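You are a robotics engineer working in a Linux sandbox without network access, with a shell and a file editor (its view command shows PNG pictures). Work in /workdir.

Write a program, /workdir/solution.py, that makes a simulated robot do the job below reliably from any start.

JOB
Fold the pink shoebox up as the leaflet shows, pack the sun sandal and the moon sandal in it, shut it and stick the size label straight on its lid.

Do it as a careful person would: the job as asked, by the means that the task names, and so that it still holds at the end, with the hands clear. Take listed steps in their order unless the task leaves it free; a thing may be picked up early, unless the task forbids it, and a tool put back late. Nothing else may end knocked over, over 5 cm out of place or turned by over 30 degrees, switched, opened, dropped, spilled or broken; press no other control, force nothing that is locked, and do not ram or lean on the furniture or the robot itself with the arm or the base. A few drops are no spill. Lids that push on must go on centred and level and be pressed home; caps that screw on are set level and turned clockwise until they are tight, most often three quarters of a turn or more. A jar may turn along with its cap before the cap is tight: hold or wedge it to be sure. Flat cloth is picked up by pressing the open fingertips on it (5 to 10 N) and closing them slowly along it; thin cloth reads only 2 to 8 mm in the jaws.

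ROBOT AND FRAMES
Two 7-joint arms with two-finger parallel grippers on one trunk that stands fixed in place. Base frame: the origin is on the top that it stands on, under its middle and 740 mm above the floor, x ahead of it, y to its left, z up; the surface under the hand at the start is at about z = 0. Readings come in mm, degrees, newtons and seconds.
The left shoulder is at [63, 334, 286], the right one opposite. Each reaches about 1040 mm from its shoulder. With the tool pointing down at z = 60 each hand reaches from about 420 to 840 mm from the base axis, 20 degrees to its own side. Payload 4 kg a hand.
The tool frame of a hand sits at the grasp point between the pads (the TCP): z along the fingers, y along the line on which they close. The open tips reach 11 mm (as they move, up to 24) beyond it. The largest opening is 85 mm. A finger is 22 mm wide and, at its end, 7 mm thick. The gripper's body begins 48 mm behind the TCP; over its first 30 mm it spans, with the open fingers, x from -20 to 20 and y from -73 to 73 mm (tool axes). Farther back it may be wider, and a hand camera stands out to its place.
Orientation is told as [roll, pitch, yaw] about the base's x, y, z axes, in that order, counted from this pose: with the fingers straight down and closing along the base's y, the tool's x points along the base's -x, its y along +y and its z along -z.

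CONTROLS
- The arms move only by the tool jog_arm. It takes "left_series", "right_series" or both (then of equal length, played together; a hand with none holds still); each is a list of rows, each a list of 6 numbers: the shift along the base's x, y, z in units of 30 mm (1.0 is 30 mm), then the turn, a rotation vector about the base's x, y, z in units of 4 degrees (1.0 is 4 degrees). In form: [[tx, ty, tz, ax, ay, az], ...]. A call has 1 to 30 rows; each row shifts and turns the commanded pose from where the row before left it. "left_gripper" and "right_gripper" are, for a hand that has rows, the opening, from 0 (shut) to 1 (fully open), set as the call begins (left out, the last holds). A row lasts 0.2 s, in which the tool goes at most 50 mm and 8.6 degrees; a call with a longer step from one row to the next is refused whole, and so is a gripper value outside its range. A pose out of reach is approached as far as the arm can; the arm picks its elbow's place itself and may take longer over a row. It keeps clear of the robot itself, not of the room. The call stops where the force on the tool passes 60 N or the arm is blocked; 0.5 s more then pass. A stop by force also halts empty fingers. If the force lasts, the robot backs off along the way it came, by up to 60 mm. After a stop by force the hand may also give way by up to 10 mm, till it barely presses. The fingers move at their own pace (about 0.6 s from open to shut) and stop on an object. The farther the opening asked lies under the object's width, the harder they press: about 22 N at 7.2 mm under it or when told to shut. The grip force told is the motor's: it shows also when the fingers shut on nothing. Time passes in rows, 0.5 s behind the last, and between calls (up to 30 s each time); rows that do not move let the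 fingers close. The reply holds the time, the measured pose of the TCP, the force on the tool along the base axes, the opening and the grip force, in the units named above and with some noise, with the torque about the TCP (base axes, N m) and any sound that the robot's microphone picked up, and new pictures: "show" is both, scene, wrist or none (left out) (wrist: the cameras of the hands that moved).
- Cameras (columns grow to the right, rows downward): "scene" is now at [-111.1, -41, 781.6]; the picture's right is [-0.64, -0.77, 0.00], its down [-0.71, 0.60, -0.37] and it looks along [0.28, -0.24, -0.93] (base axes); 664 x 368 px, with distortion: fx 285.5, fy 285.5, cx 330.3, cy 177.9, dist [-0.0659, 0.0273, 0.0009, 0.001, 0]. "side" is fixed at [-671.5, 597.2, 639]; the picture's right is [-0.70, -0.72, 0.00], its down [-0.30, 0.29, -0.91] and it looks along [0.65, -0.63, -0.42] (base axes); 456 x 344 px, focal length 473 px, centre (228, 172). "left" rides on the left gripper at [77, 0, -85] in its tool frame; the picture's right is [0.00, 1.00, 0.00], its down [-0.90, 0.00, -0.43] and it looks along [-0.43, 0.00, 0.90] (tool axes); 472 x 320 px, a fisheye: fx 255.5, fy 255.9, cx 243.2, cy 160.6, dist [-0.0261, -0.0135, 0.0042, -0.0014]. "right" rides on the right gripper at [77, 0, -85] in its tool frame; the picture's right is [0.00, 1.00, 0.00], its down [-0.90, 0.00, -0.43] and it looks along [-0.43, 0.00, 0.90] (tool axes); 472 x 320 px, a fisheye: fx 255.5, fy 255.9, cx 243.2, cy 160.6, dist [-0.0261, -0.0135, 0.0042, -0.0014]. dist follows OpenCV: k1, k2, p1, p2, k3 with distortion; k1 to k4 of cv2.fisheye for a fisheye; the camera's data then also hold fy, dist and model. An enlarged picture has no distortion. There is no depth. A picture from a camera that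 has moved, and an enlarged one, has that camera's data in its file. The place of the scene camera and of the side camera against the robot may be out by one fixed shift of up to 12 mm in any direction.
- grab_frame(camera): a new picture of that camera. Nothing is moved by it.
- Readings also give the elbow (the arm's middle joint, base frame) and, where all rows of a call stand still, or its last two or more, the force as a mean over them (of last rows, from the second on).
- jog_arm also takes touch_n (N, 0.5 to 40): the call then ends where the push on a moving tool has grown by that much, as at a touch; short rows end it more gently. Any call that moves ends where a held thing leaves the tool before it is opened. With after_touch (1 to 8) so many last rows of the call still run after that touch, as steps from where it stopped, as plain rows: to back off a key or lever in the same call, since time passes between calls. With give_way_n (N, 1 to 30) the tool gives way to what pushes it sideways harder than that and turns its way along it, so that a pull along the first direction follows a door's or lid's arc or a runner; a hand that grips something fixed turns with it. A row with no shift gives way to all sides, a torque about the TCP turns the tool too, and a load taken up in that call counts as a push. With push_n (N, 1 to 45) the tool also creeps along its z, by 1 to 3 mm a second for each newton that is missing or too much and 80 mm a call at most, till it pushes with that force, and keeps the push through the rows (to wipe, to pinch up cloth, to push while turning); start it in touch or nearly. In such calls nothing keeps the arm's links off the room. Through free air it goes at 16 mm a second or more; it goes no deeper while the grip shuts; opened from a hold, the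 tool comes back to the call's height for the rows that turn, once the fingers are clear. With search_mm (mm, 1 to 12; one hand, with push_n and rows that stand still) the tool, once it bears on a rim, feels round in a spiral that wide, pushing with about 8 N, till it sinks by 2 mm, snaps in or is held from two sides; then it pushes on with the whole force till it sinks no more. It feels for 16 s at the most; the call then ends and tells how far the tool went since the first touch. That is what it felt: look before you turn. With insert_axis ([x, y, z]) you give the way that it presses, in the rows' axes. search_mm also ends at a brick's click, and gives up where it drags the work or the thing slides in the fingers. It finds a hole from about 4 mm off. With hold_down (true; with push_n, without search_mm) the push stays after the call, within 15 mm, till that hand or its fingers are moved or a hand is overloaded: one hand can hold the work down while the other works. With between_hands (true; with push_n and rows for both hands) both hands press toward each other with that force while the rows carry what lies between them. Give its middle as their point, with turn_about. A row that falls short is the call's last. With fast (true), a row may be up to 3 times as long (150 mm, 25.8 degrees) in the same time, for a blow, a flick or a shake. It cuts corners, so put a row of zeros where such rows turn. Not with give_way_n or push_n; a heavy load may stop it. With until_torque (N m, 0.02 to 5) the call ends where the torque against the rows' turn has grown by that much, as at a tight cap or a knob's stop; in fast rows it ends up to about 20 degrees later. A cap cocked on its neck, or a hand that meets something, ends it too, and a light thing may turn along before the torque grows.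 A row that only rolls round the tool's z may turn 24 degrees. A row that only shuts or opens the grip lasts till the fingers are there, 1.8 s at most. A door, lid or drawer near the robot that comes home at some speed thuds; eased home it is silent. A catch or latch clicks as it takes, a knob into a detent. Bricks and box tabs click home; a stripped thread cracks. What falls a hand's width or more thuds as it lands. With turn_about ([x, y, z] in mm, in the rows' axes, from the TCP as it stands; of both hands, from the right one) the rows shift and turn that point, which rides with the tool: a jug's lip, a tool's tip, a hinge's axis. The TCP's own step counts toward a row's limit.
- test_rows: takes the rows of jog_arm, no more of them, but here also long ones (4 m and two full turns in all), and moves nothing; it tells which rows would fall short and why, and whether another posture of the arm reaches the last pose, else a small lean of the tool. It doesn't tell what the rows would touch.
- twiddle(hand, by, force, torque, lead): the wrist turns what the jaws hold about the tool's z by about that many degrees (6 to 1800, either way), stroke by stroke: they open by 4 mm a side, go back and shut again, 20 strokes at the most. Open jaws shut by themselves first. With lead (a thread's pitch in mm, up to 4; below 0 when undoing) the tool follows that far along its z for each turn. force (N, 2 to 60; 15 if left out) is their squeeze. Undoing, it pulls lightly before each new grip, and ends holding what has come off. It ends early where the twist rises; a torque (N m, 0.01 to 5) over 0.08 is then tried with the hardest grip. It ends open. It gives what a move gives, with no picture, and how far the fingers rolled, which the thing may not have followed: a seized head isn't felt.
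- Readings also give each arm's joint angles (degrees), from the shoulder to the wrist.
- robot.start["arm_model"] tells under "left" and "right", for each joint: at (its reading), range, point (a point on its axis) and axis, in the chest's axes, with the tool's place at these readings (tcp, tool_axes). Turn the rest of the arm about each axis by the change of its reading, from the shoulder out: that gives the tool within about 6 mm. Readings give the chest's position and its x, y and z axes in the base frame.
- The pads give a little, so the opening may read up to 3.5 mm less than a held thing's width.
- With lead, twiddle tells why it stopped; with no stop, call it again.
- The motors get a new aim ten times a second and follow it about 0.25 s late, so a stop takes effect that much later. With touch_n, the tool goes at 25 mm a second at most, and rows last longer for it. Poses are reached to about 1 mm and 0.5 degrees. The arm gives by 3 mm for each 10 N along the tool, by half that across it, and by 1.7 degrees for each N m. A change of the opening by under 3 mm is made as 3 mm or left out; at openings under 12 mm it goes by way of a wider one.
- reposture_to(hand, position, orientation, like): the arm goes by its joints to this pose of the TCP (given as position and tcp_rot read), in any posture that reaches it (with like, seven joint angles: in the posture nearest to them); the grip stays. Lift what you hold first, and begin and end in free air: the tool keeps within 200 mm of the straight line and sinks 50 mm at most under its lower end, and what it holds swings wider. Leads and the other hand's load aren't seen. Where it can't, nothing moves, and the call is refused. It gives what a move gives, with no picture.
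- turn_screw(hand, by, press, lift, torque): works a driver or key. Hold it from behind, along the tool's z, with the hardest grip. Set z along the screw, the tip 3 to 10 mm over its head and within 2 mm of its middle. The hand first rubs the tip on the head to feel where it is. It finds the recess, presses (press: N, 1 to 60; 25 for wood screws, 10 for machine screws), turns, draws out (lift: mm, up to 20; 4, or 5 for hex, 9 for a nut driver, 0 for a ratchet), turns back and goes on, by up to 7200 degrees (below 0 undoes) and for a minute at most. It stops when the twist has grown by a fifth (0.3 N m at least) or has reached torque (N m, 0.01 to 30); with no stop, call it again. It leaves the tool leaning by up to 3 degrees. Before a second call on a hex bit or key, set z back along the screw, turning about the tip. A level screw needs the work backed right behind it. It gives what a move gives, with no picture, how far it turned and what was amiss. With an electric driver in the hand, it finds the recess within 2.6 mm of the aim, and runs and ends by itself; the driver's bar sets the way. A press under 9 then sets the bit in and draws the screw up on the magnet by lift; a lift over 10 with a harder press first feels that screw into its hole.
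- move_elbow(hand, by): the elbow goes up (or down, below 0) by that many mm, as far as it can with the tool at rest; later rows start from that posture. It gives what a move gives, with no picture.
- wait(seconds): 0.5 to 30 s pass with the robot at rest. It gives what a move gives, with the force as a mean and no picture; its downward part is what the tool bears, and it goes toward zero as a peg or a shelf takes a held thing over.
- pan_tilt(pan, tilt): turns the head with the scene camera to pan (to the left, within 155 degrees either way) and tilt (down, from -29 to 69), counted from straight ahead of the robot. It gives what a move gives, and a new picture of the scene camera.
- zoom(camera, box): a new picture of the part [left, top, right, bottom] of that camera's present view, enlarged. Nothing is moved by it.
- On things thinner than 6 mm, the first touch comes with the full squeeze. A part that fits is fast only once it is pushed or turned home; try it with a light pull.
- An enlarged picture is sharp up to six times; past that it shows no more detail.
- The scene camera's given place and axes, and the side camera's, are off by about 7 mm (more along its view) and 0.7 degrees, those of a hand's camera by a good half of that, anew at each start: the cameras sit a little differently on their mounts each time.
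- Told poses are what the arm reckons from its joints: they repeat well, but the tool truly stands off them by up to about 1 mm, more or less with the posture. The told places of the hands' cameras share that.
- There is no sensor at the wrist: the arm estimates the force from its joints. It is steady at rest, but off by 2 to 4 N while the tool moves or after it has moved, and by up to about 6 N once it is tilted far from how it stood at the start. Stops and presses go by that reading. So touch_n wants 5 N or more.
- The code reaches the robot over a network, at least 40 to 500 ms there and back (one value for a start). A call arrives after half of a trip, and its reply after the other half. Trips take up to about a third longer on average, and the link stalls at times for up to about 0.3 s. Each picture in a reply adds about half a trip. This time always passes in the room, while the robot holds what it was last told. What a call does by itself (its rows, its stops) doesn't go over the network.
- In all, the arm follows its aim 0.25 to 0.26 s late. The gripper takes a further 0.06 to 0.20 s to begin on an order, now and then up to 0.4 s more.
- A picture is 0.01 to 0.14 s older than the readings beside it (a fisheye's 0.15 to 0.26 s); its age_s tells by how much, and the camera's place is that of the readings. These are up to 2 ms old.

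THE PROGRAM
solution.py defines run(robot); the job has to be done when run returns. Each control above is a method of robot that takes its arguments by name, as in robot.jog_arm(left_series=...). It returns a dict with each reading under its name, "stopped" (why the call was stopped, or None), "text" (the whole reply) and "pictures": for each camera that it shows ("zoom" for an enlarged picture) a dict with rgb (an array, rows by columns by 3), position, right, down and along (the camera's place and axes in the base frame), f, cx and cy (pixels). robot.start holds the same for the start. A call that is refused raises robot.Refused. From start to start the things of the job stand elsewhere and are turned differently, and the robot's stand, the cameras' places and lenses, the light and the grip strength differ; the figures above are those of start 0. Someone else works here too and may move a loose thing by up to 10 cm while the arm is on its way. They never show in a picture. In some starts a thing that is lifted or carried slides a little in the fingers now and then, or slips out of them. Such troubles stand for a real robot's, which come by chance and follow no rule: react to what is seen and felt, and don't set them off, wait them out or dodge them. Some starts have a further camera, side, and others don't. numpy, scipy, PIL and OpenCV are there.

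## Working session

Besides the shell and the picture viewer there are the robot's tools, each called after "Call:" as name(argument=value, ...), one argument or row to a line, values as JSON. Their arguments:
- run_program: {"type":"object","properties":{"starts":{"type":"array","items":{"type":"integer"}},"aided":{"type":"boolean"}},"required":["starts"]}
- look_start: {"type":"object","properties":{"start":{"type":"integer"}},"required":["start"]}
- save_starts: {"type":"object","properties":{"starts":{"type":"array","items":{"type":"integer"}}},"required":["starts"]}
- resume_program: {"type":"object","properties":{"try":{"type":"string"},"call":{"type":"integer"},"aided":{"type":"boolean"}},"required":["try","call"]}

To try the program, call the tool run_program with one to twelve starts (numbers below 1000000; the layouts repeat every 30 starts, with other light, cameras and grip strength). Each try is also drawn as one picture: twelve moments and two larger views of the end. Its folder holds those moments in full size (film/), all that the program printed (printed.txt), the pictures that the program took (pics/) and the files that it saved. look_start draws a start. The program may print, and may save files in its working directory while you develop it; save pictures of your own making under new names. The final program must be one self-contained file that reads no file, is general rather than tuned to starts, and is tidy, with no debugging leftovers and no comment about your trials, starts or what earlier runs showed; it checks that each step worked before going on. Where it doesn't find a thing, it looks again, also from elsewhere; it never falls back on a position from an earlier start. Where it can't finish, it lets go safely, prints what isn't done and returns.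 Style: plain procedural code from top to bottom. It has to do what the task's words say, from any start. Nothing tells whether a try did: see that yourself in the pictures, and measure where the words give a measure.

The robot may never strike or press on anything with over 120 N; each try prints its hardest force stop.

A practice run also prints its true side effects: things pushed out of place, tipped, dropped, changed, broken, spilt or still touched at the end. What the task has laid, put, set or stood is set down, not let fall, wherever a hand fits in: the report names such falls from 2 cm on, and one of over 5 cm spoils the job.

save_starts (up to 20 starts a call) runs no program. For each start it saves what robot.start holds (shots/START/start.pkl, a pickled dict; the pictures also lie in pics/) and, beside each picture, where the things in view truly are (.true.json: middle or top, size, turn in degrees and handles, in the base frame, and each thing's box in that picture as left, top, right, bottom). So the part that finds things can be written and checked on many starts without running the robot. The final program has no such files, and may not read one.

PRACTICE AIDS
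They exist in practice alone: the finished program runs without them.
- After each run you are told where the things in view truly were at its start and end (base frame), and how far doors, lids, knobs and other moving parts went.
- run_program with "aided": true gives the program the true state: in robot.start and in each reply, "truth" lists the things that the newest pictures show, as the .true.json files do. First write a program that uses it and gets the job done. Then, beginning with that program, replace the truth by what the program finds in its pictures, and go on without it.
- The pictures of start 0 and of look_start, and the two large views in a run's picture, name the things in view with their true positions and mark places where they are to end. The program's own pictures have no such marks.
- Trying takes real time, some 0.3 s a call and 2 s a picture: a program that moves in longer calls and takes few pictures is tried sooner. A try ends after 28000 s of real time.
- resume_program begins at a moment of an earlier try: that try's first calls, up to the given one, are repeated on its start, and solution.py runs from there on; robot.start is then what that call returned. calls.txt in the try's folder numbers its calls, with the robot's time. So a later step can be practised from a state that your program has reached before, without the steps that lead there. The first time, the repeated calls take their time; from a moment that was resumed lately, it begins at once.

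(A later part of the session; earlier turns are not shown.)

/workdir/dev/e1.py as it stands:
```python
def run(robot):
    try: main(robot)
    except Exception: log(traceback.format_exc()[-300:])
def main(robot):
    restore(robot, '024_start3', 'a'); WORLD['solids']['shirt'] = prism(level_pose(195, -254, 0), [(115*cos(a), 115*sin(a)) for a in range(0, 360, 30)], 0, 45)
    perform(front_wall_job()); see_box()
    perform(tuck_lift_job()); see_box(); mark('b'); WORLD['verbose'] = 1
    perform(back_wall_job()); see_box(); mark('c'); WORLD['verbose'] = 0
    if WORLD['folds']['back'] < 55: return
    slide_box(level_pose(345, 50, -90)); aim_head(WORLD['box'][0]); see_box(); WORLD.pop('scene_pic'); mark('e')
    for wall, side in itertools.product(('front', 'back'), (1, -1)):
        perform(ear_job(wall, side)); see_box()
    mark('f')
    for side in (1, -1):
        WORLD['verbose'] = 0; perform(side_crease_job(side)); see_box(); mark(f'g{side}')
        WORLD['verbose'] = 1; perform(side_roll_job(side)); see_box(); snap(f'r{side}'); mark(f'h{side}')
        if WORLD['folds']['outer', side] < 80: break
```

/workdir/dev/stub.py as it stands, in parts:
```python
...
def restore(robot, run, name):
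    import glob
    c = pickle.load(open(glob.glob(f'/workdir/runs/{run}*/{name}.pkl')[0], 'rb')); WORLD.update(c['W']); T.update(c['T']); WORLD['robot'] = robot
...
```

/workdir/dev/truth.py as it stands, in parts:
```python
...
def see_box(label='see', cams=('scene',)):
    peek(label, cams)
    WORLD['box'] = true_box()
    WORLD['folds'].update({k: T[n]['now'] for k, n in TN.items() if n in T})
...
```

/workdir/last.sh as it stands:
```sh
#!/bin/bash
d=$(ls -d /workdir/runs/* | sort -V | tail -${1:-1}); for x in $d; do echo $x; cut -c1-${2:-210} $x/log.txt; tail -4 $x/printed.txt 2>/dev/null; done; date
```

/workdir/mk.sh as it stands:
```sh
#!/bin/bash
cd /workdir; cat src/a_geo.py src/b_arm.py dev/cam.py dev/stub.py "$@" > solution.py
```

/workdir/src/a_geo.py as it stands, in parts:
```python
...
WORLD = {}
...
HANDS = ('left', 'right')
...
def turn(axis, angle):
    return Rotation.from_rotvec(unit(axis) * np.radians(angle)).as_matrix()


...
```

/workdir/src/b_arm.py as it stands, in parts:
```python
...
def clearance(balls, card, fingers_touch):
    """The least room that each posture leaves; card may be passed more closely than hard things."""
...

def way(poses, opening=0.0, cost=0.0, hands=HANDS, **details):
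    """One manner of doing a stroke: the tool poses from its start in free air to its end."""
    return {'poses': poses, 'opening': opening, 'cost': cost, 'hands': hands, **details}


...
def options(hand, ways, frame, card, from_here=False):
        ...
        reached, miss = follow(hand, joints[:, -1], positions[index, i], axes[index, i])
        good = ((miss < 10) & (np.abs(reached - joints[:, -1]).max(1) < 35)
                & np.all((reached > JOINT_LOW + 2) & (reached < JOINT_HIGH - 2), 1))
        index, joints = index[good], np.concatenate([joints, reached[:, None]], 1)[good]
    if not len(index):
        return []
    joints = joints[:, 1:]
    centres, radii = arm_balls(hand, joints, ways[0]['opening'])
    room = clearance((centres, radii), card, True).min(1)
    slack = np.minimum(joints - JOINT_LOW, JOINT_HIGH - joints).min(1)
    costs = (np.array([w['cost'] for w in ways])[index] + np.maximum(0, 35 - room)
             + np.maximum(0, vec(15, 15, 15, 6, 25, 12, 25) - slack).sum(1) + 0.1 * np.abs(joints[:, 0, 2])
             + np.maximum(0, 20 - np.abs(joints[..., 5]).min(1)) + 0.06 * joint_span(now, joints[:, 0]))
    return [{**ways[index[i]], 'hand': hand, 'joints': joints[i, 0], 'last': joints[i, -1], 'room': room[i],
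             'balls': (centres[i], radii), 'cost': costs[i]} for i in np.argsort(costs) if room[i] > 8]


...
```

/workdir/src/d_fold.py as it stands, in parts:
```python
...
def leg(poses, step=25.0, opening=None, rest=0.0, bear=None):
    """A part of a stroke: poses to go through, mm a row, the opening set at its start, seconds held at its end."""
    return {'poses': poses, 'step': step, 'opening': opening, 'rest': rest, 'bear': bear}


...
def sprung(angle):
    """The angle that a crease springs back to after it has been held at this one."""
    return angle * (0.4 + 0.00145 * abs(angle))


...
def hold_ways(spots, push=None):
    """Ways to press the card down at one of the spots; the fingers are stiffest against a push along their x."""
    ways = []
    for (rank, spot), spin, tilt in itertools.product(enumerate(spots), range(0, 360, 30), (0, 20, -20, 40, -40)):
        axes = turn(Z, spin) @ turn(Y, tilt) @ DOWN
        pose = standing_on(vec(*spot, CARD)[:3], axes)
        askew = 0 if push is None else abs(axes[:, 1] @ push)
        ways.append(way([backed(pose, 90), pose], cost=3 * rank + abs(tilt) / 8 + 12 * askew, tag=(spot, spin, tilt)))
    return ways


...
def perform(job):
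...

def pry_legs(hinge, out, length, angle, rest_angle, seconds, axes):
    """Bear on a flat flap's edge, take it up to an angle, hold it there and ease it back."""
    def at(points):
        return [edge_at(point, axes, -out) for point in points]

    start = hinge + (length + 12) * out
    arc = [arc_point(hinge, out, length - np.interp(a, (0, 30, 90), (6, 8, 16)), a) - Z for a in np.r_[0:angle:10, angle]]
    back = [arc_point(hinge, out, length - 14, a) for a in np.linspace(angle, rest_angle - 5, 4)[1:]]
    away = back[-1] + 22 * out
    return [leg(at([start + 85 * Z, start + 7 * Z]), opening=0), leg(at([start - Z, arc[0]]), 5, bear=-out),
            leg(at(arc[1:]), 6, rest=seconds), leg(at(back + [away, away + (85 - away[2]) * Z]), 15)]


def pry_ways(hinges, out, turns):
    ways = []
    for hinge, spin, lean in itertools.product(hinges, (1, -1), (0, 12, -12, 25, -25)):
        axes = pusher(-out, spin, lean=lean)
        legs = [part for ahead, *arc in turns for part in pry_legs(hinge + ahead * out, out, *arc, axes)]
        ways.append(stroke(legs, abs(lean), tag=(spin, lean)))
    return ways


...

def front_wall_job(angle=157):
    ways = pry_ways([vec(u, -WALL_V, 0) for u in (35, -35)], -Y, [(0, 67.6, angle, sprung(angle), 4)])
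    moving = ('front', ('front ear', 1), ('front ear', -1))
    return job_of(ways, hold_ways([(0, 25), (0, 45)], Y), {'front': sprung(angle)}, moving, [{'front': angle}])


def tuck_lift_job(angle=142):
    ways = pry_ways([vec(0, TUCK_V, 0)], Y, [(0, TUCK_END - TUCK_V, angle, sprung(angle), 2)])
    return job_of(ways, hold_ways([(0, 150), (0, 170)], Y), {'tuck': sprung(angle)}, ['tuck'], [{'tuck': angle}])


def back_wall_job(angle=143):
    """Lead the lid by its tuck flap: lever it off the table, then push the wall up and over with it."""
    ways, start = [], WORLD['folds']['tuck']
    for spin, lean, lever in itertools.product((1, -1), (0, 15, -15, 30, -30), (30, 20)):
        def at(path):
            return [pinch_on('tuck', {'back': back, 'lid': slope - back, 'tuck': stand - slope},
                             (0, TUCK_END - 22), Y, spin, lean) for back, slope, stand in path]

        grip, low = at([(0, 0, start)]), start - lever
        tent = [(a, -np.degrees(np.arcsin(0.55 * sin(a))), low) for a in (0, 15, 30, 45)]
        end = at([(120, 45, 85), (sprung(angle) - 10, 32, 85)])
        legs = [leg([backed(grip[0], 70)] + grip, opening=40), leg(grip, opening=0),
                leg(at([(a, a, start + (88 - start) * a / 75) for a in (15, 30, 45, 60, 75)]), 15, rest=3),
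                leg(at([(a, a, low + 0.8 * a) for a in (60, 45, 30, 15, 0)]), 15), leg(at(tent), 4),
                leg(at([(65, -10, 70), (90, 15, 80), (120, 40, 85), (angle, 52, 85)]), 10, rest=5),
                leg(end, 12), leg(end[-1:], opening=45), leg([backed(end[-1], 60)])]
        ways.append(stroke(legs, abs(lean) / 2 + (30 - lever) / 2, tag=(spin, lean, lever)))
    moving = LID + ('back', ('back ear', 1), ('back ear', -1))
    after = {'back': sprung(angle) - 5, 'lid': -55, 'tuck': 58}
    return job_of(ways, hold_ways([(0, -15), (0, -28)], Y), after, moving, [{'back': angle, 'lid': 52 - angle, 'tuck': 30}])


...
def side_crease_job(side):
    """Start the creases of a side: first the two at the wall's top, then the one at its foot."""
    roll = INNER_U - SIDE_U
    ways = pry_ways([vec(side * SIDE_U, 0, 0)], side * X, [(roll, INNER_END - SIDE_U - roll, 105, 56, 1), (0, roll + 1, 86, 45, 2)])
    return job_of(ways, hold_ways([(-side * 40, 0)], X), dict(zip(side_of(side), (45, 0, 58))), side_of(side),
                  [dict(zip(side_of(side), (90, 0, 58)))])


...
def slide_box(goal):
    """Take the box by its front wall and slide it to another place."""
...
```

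```bash
cd /workdir && python3 - <<'EOF'
s=open('src/b_arm.py').read()
s=s.replace("def way(poses, opening=0.0, cost=0.0, hands=HANDS, **details):","def way(poses, opening=0.0, cost=0.0, hands=HANDS, touch=True, **details):").replace("'hands': hands, **details}","'hands': hands, 'touch': touch, **details}")
s=s.replace("clearance((centres, radii), card, True).min(1)","clearance((centres, radii), card, ways[0]['touch']).min(1)")
open('src/b_arm.py','w').write(s)
s=open('src/d_fold.py').read()
s=s.replace("+ 12 * askew, tag","+ 12 * askew, touch=len(spot) > 2, tag")
open('src/d_fold.py','w').write(s)
EOF
./mk.sh dev/truth.py src/d_fold.py dev/e1.py; python3 dev/fake.py runs/024_start3/a.pkl 2>&1 | grep -E '  ready|NONE|Error' | cut -c1-200 | sed -n '3,7p;9p;11p'
```

```text
   NONE left work all 70 nocard 70 nothing 70
   NONE left help all 34 nocard 680 nothing 680
   NONE right work all 40 nocard 40 nothing 40
   NONE right help all 0 nocard 332 nothing 332
    raise RuntimeError('the hands find no way to the work')
```

```bash
cd /workdir && python3 - <<'EOF'
s=open('dev/e1.py').read()
s=s.replace("    perform(front_wall_job()); see_box()\n","")
s=s.replace("    slide_box(","    perform(front_wall_job()); see_box()\n    slide_box(")
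open('dev/e1.py','w').write(s)
s=open('src/d_fold.py').read()
s=s.replace("hold_ways([(0, 25), (0, 45)], Y)","hold_ways([(0, 35), (0, 20)], Y)").replace("(0, 20, -20, 40, -40)):\n        axes = turn(Z, spin) @ turn(Y, tilt)","(0, 15, -15, 28, -28, 40, -40)):\n        axes = turn(Z, spin) @ turn(Y, tilt)")
s=s.replace("after = {'back': sprung(angle) - 5, 'lid': -55, 'tuck': 58}","after = {'back': sprung(angle) - 19, 'lid': -52, 'tuck': 50}")
open('src/d_fold.py','w').write(s)
EOF
./mk.sh dev/truth.py src/d_fold.py dev/e1.py; python3 dev/fake.py runs/024_start3/a.pkl 2>&1 | grep -E '  ready|NONE|Error' | cut -c1-200 | sed -n '2,7p;9p;11p'
```

```text
  ready 9 [('right', 18, 56, (-1, -15, 30)), ('left', 5, 35, ((0, -15), 90, -28))] dq 0.0 real 3
  ready 11 [('left', 13, 49, (1, -12)), ('right', 33, 10, ((0, 35), 90, 28))] dq 0.0 real 4
  ready 7 [('left', 3, 88, (-35, 1, 0)), ('right', 8, 0, None)] dq 0.0 real 4
  ready 23 [('right', 3, 38, (1, 0)), ('left', 9, 35, ((-125, 0), 300, 0))] dq 0.0 real 5
  ready 10 [('left', 5, 38, (-1, 0)), ('right', 7, 36, ((125, 0), 60, 15))] dq 0.0 real 6
  ready 9 [('right', 5, 32, (-1, 0)), ('left', 7, 36, ((-125, 0), 120, 15))] dq 0.0 real 8
  ready 19 [('right', 25, 25, (1, 12)), ('left', 28, 13, ((-40, 0), 0, -15))] dq 0.0 real 10
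  ready 15 [('left', 10, 48, (1, 0)), ('right', 29, 13, ((40, 0), 180, -15))] dq 0.0 real 11
```

Call:
resume_program(
  try="024_start3",
  call=57,
  aided=true,
)

```text
start 3: the program ran to its end; ended at 437 s after 129 calls; force stops 0; side effects: none; picture: runs/034_start3/film.png
truly, at the start (base frame, mm): pink shoebox middle [306.0, 490.0, 1.0], turned 173.0 degrees; sun sandal middle [332.0, 55.0, 14.0], turned -19.0 degrees; pink shoebox inside top [305.0, 486.0, 2.0], turned 173.0 degrees; moon sandal middle [38.0, 145.0, 14.0], turned -13.0 degrees; size label middle [299.0, 723.0, 75.0], turned 101.0 degrees; label feeder middle [263.0, 716.0, 38.0], turned 101.0 degrees; pink shoebox right front ear middle [206.0, 596.0, 1.0], turned to -0.0 degrees (shut 90.0, open 0.0); pink shoebox right wall top middle [148.0, 510.0, 1.0], turned to 0.0 degrees (shut 90.0, open 0.0); pink shoebox right outer wall middle [185.0, 506.0, 1.0], turned to -0.0 degrees (shut 90.0, open 0.0); pink shoebox right inner wall middle [113.0, 515.0, 1.0], turned to 0.0 degrees (shut 90.0, open 0.0); pink shoebox front wall middle [318.0, 583.0, 1.0], turned to 0.0 degrees (shut 90.0, open 0.0); pink shoebox tuck flap middle [271.0, 216.0, 1.0], turned to -0.0 degrees (shut 90.0, open 0.0); pink shoebox left lid wing middle [387.0, 290.0, 1.0], turned to 0.0 degrees (shut 90.0, open 0.0); pink shoebox right back ear middle [182.0, 413.0, 1.0], turned to 0.0 degrees (shut 90.0, open 0.0); pink shoebox lid middle [282.0, 304.0, 1.0], turned to 0.0 degrees (shut 90.0, open 0.0); pink shoebox left front ear middle [430.0, 567.0, 1.0], turned to -0.0 degrees (shut 90.0, open 0.0)
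truly, at the end (base frame, mm): pink shoebox middle [346.0, 55.0, 1.0], turned -90.0 degrees; sun sandal middle [380.0, -400.0, 14.0], turned 90.0 degrees; pink shoebox inside top [350.0, 55.0, 2.0], turned -90.0 degrees; moon sandal middle [380.0, -481.0, 14.0], turned -90.0 degrees; size label middle [299.0, 723.0, 75.0], turned 101.0 degrees; pink shoebox left front ear middle [311.0, 144.0, 34.0], turned to 84.1 degrees (shut 90.0, open 0.0); pink shoebox left back ear middle [395.0, 144.0, 42.0], turned to 84.4 degrees (shut 90.0, open 0.0); pink shoebox right inner wall middle [346.0, -138.0, 10.0], turned to 17.8 degrees (shut 90.0, open 0.0); pink shoebox right wall top middle [346.0, -104.0, 1.0], turned to -1.6 degrees (shut 90.0, open 0.0); pink shoebox right back ear middle [395.0, -33.0, 42.0], turned to 84.8 degrees (shut 90.0, open 0.0); pink shoebox right outer wall middle [346.0, -68.0, 1.0], turned to 0.1 degrees (shut 90.0, open 0.0); pink shoebox right front ear middle [312.0, -34.0, 34.0], turned to 84.2 degrees (shut 90.0, open 0.0); pink shoebox front wall middle [285.0, 55.0, 35.0], turned to 87.9 degrees (shut 90.0, open 0.0); pink shoebox back wall middle [420.0, 55.0, 32.0], turned to 65.6 degrees (shut 90.0, open 0.0); pink shoebox left outer wall middle [346.0, 177.0, 1.0], turned to 0.0 degrees (shut 90.0, open 0.0); pink shoebox left wall top middle [345.0, 214.0, 1.0], turned to 0.8 degrees (shut 90.0, open 0.0)
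truly, parts that move: pink shoebox right front ear turns from 90 (shut) to 0 (open) degrees: -0 at the start, -51.8 to 147.8 on the way, 84.2 at the end; pink shoebox right wall top turns from 90 (shut) to 0 (open) degrees: 0 at the start, -4.6 to 12.2 on the way, -1.6 at the end; pink shoebox right outer wall turns from 90 (shut) to 0 (open) degrees: -0 at the start, -0.1 to 7.7 on the way, 0.1 at the end; pink shoebox right inner wall turns from 90 (shut) to 0 (open) degrees: 0 at the start, 0 to 82.5 on the way, 17.8 at the end; pink shoebox front wall turns from 90 (shut) to 0 (open) degrees: 0 at the start, 0 to 156.1 on the way, 87.9 at the end; pink shoebox tuck flap turns from 90 (shut) to 0 (open) degrees: -0 at the start, -0 to 141.1 on the way, 49.6 at the end; pink shoebox left lid wing turns from 90 (shut) to 0 (open) degrees: 0 at the start, -1.6 to 0.8 on the way, -1.5 at the end; pink shoebox right back ear turns from 90 (shut) to 0 (open) degrees: 0 at the start, -4.7 to 148.6 on the way, 84.8 at the end
```

```bash
cd /workdir && ./last.sh 1 200 | grep -v '  ready'
```

```text
/workdir/runs/034_start3
   lack 4.0
see #69 t153 box[317,362,1]y-170t0 tuck=78
=== MARK b call 69 t 153.0
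   0 r e[0,0,-1] F[-2,0,-2] o40.0 #75 t169 
   1 r e[0,0,0] F[-2,0,-2] o2.0 #77 t170 
   2 r e[0,0,0] F[1,-1,-4] o2.0 #80 t179 box[317,362,1]y-169t0 back=71 lid=6 tuck=11
   3 r e[-2,0,1] F[-2,-2,-3] o2.0 #82 t184 back=3 lid=-4 tuck=50
   4 r e[-1,3,0] F[-2,5,-6] o2.0 #84 t186 box[317,367,1]y-169t0 back=36 lid=-56 tuck=69
   5 r e[-1,1,1] F[0,2,-1] o2.0 #87 t198 box[317,366,1]y-170t0 back=139 lid=-89 tuck=36 be+=-3 be-=-3
   6 r e[-1,0,0] F[2,-3,-3] o2.0 #89 t201 box[318,366,1]y-170t0 back=73 lid=-41 tuck=53 be+=0 be-=0
   7 r e[-1,0,-1] F[1,0,-3] o44.8 #91 t202 back=70 lid=-45 tuck=51
   8 r e[-1,0,0] F[-2,0,-3] o44.8 #93 t204 back=67 tuck=50
see #95 t206 box[317,366,1]y-170t0 lid=-46
=== MARK c call 95 t 205.7
see #107 t247 box[319,367,1]y-170t0 front=90 back=65 lid=-47 fe+?-25 fe-=-25
see #116 t266 box[345,50,1]y-90t0 back=64 lid=-48
=== MARK e call 116 t 266.4
see #129 t301 front=87 fe+=84
see #142 t334 front=88 fe-=84
see #155 t365 back=67 lid?-50 be+=85
see #168 t395 lid=-51 be-=85
=== MARK f call 168 t 395.2
   lack 4.2
   lack 5.5
see #186 t437 box[346,55,1]y-90t0 back=66 r+=-2 i+=18 be-=84
=== MARK g1 call 186 t 437.2
   NONE left work all 0 nocard 0 nothing 0
   NONE left help all 29 nocard 38 nothing 38
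   NONE right work all 0 nocard 0 nothing 0
   NONE right help all 44 nocard 44 nothing 44
^^^^^^^^^^^^^^^^^^^^^^^^^^^^^^^^^^^^^^^^^^^
  File "solution.py", line 625, in get_ready
    w, h = _get_ready(found)
           ~~~~~~~~~~^^^^^^^
  File "solution.py", line 556, in get_ready
    raise RuntimeError('the hands find no way to the work')
RuntimeError: the hands find no way to the work

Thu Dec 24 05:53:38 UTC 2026
```

```bash
cd /workdir && python3 - <<'EOF'
s=open('src/d_fold.py').read()
s=s.replace("def pry_legs(hinge, out, length, angle, rest_angle, seconds, axes):","def pry_legs(hinge, out, axes, length, angle, seconds, overhang=0.0):")
s=s.replace("np.linspace(angle, rest_angle - 5, 4)","np.linspace(angle, sprung(angle) - 12, 4)")
s=s.replace("leg(at([start + 85 * Z, start + 7 * Z]), opening=0)","leg(at([start + overhang * out + 85 * Z, start + overhang * out + 7 * Z, start + 7 * Z]), opening=0)")
s=s.replace("pry_legs(hinge + ahead * out, out, *arc, axes)","pry_legs(hinge + ahead * out, out, axes, *arc)")
s=s.replace("67.6, angle, sprung(angle), 4)","67.6, angle, 6)").replace("angle, sprung(angle), 2)]","angle, 2)]").replace("roll, 105, 56, 1), (0, roll + 1, 86, 45, 2)]","roll, 130, 1.5), (0, roll + 1, 86, 2, 45)]")
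s=s.replace("def front_wall_job(angle=157)","def front_wall_job(angle=159)")
open('src/d_fold.py','w').write(s)
s=open('dev/e1.py').read()
a=s.index("    restore(robot"); b=s.index("    for side in (1, -1):\n        WORLD")
s=s[:a]+"    restore(robot, '034_start3', 'f')\n"+s[b:]
open('dev/e1.py','w').write(s)
EOF
./mk.sh dev/truth.py src/d_fold.py dev/e1.py; python3 dev/fake.py runs/034_start3/f.pkl 2>&1 | grep -E 'NONE|Error' | cut -c1-200
```

```text
(no output)
```

Call:
resume_program(
  try="034_start3",
  call=168,
  aided=true,
)

```text
start 3: the program ran to its end; ended at 486 s after 55 calls; force stops 0; side effects: none; picture: runs/035_start3/film.png
truly, at the start (base frame, mm): pink shoebox middle [306.0, 490.0, 1.0], turned 173.0 degrees; sun sandal middle [332.0, 55.0, 14.0], turned -19.0 degrees; pink shoebox inside top [305.0, 486.0, 2.0], turned 173.0 degrees; moon sandal middle [38.0, 145.0, 14.0], turned -13.0 degrees; size label middle [299.0, 723.0, 75.0], turned 101.0 degrees; label feeder middle [263.0, 716.0, 38.0], turned 101.0 degrees; pink shoebox right front ear middle [206.0, 596.0, 1.0], turned to -0.0 degrees (shut 90.0, open 0.0); pink shoebox right wall top middle [148.0, 510.0, 1.0], turned to 0.0 degrees (shut 90.0, open 0.0); pink shoebox right outer wall middle [185.0, 506.0, 1.0], turned to -0.0 degrees (shut 90.0, open 0.0); pink shoebox right inner wall middle [113.0, 515.0, 1.0], turned to 0.0 degrees (shut 90.0, open 0.0); pink shoebox front wall middle [318.0, 583.0, 1.0], turned to 0.0 degrees (shut 90.0, open 0.0); pink shoebox tuck flap middle [271.0, 216.0, 1.0], turned to -0.0 degrees (shut 90.0, open 0.0); pink shoebox left lid wing middle [387.0, 290.0, 1.0], turned to 0.0 degrees (shut 90.0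, open 0.0); pink shoebox right back ear middle [182.0, 413.0, 1.0], turned to 0.0 degrees (shut 90.0, open 0.0); pink shoebox lid middle [282.0, 304.0, 1.0], turned to 0.0 degrees (shut 90.0, open 0.0); pink shoebox left front ear middle [430.0, 567.0, 1.0], turned to -0.0 degrees (shut 90.0, open 0.0)
truly, at the end (base frame, mm): pink shoebox middle [350.0, 50.0, 1.0], turned -87.0 degrees; sun sandal middle [380.0, -400.0, 14.0], turned 90.0 degrees; pink shoebox inside top [354.0, 50.0, 2.0], turned -87.0 degrees; moon sandal middle [380.0, -481.0, 14.0], turned -90.0 degrees; size label middle [299.0, 723.0, 75.0], turned 101.0 degrees; pink shoebox right inner wall middle [355.0, -51.0, 72.0], turned to 77.0 degrees (shut 90.0, open 0.0); pink shoebox left back ear middle [394.0, 142.0, 41.0], turned to 82.1 degrees (shut 90.0, open 0.0); pink shoebox right wall top middle [357.0, -81.0, 56.0], turned to 29.1 degrees (shut 90.0, open 0.0); pink shoebox right front ear middle [319.0, -40.0, 36.0], turned to 84.4 degrees (shut 90.0, open 0.0); pink shoebox right back ear middle [403.0, -36.0, 41.0], turned to 85.0 degrees (shut 90.0, open 0.0); pink shoebox right outer wall middle [356.0, -60.0, 28.0], turned to 51.0 degrees (shut 90.0, open 0.0); pink shoebox left front ear middle [310.0, 137.0, 36.0], turned to 84.2 degrees (shut 90.0, open 0.0); pink shoebox left lid wing middle [489.0, 163.0, 80.0], turned to -1.4 degrees (shut 90.0, open 0.0); pink shoebox left outer wall middle [344.0, 172.0, 1.0], turned to 0.4 degrees (shut 90.0, open 0.0); pink shoebox back wall middle [424.0, 54.0, 32.0], turned to 67.2 degrees (shut 90.0, open 0.0); pink shoebox front wall middle [288.0, 47.0, 35.0], turned to 85.3 degrees (shut 90.0, open 0.0)
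truly, parts that move: pink shoebox right front ear turns from 90 (shut) to 0 (open) degrees: -0 at the start, -51.8 to 147.8 on the way, 84.4 at the end; pink shoebox right wall top turns from 90 (shut) to 0 (open) degrees: 0 at the start, 0 to 54.1 on the way, 29.1 at the end; pink shoebox right outer wall turns from 90 (shut) to 0 (open) degrees: -0 at the start, -0.1 to 90.4 on the way, 51 at the end; pink shoebox right inner wall turns from 90 (shut) to 0 (open) degrees: 0 at the start, 0 to 135.7 on the way, 77 at the end; pink shoebox front wall turns from 90 (shut) to 0 (open) degrees: 0 at the start, 0 to 156.1 on the way, 85.3 at the end; pink shoebox tuck flap turns from 90 (shut) to 0 (open) degrees: -0 at the start, -0 to 141.1 on the way, 49.6 at the end; pink shoebox left lid wing turns from 90 (shut) to 0 (open) degrees: 0 at the start, -1.6 to 0.8 on the way, -1.4 at the end; pink shoebox right back ear turns from 90 (shut) to 0 (open) degrees: 0 at the start, -4.7 to 148.6 on the way, 85 at the end
```

```bash
cd /workdir && ./last.sh 1 200 | grep -v '  ready'
```

```text
/workdir/runs/035_start3
   lack 3.7
see #185 t439 box[346,53,1]y-90t0 front=86 back=66 lid?-51 tuck?50 fe+=84 be+=85 o+=44 i+=66 fe-=84 be-=85
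=== MARK g1 call 185 t 439.0
   0 l e[1,0,0] F[1,-2,0] o30.0 #189 t455 
   1 l e[0,0,0] F[1,-2,0] o2.0 #191 t457 o+=43
   2 l e[0,0,0] F[1,-1,2] o2.0 #193 t458 box[348,51,1]y-89t0 back=91 be-=84
   0 r e[0,-1,0] F[2,0,-3] o55.2 #195 t462 box[348,52,1]y-89t0 be+=88 o+=46 r+=5 i+=97
   1 r e[0,0,1] F[0,1,-3] o55.2 #197 t465 box[347,52,2]y-89t0 fe+=90 be+=90 o+=90 r+=2 i+=67
   2 r e[0,0,1] F[0,1,-2] o55.2 #199 t467 box[346,53,1]y-90t0 r+=4 i+=90 be-=85
   3 r e[0,0,1] F[0,0,-2] o55.2 #201 t469 front=85 r+=6 i+=107
   4 r e[1,0,0] F[-1,0,-2] o36.4 #203 t470 fe+=89 o+=89 r+=8 i+=134
   5 r e[0,0,2] F[-2,-1,2] o18.4 #205 t472 fe+=90 o+=90 r+=27 i+=136
   STOP stopped in row 1 (right hand): the held thing left the tool; the commanded pose is now the measured one
   6 r e[0,0,1] F[-2,0,-1] o12.0 #208 t474 r+=44 i+=129
   7 r e[0,0,0] F[-2,1,-2] o6.0 #211 t477 r+=54 i+=126
   8 r e[0,0,8] F[1,-3,16] o6.0 #214 t480 
   9 r e[0,0,0] F[-2,0,-4] o30.0 #216 t481 box[348,51,2]y-89t0 r+=40 i+=122 be-=84
   10 r e[0,-1,0] F[-1,-1,-3] o30.0 #218 t483 box[350,50,1]y-87t0 fe+=84 be+=88 o+=51 r+=29 i+=77 be-=82
see #221 t485 back=67 be+=85
r1 #223 t485 
=== MARK h1 call 223 t 485.1
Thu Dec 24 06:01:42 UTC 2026
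```

```bash
cd /workdir && ls && ls src dev && wc -l src/* dev/*
```

```text
dev
last.sh
mk.sh
mont.py
pics
runs
shots
solution.py
src
start0
summ.py
dev:
base.py
cam.py
e1.py
e2.py
fake.py
kin.py
maps.py
stub.py
truth.py

src:
a_geo.py
b_arm.py
d_fold.py
  180 src/a_geo.py
  378 src/b_arm.py
  260 src/d_fold.py
  100 dev/base.py
   19 dev/cam.py
    9 dev/e1.py
   26 dev/e2.py
   48 dev/fake.py
   49 dev/kin.py
   30 dev/maps.py
   79 dev/stub.py
   59 dev/truth.py
 1237 total
```

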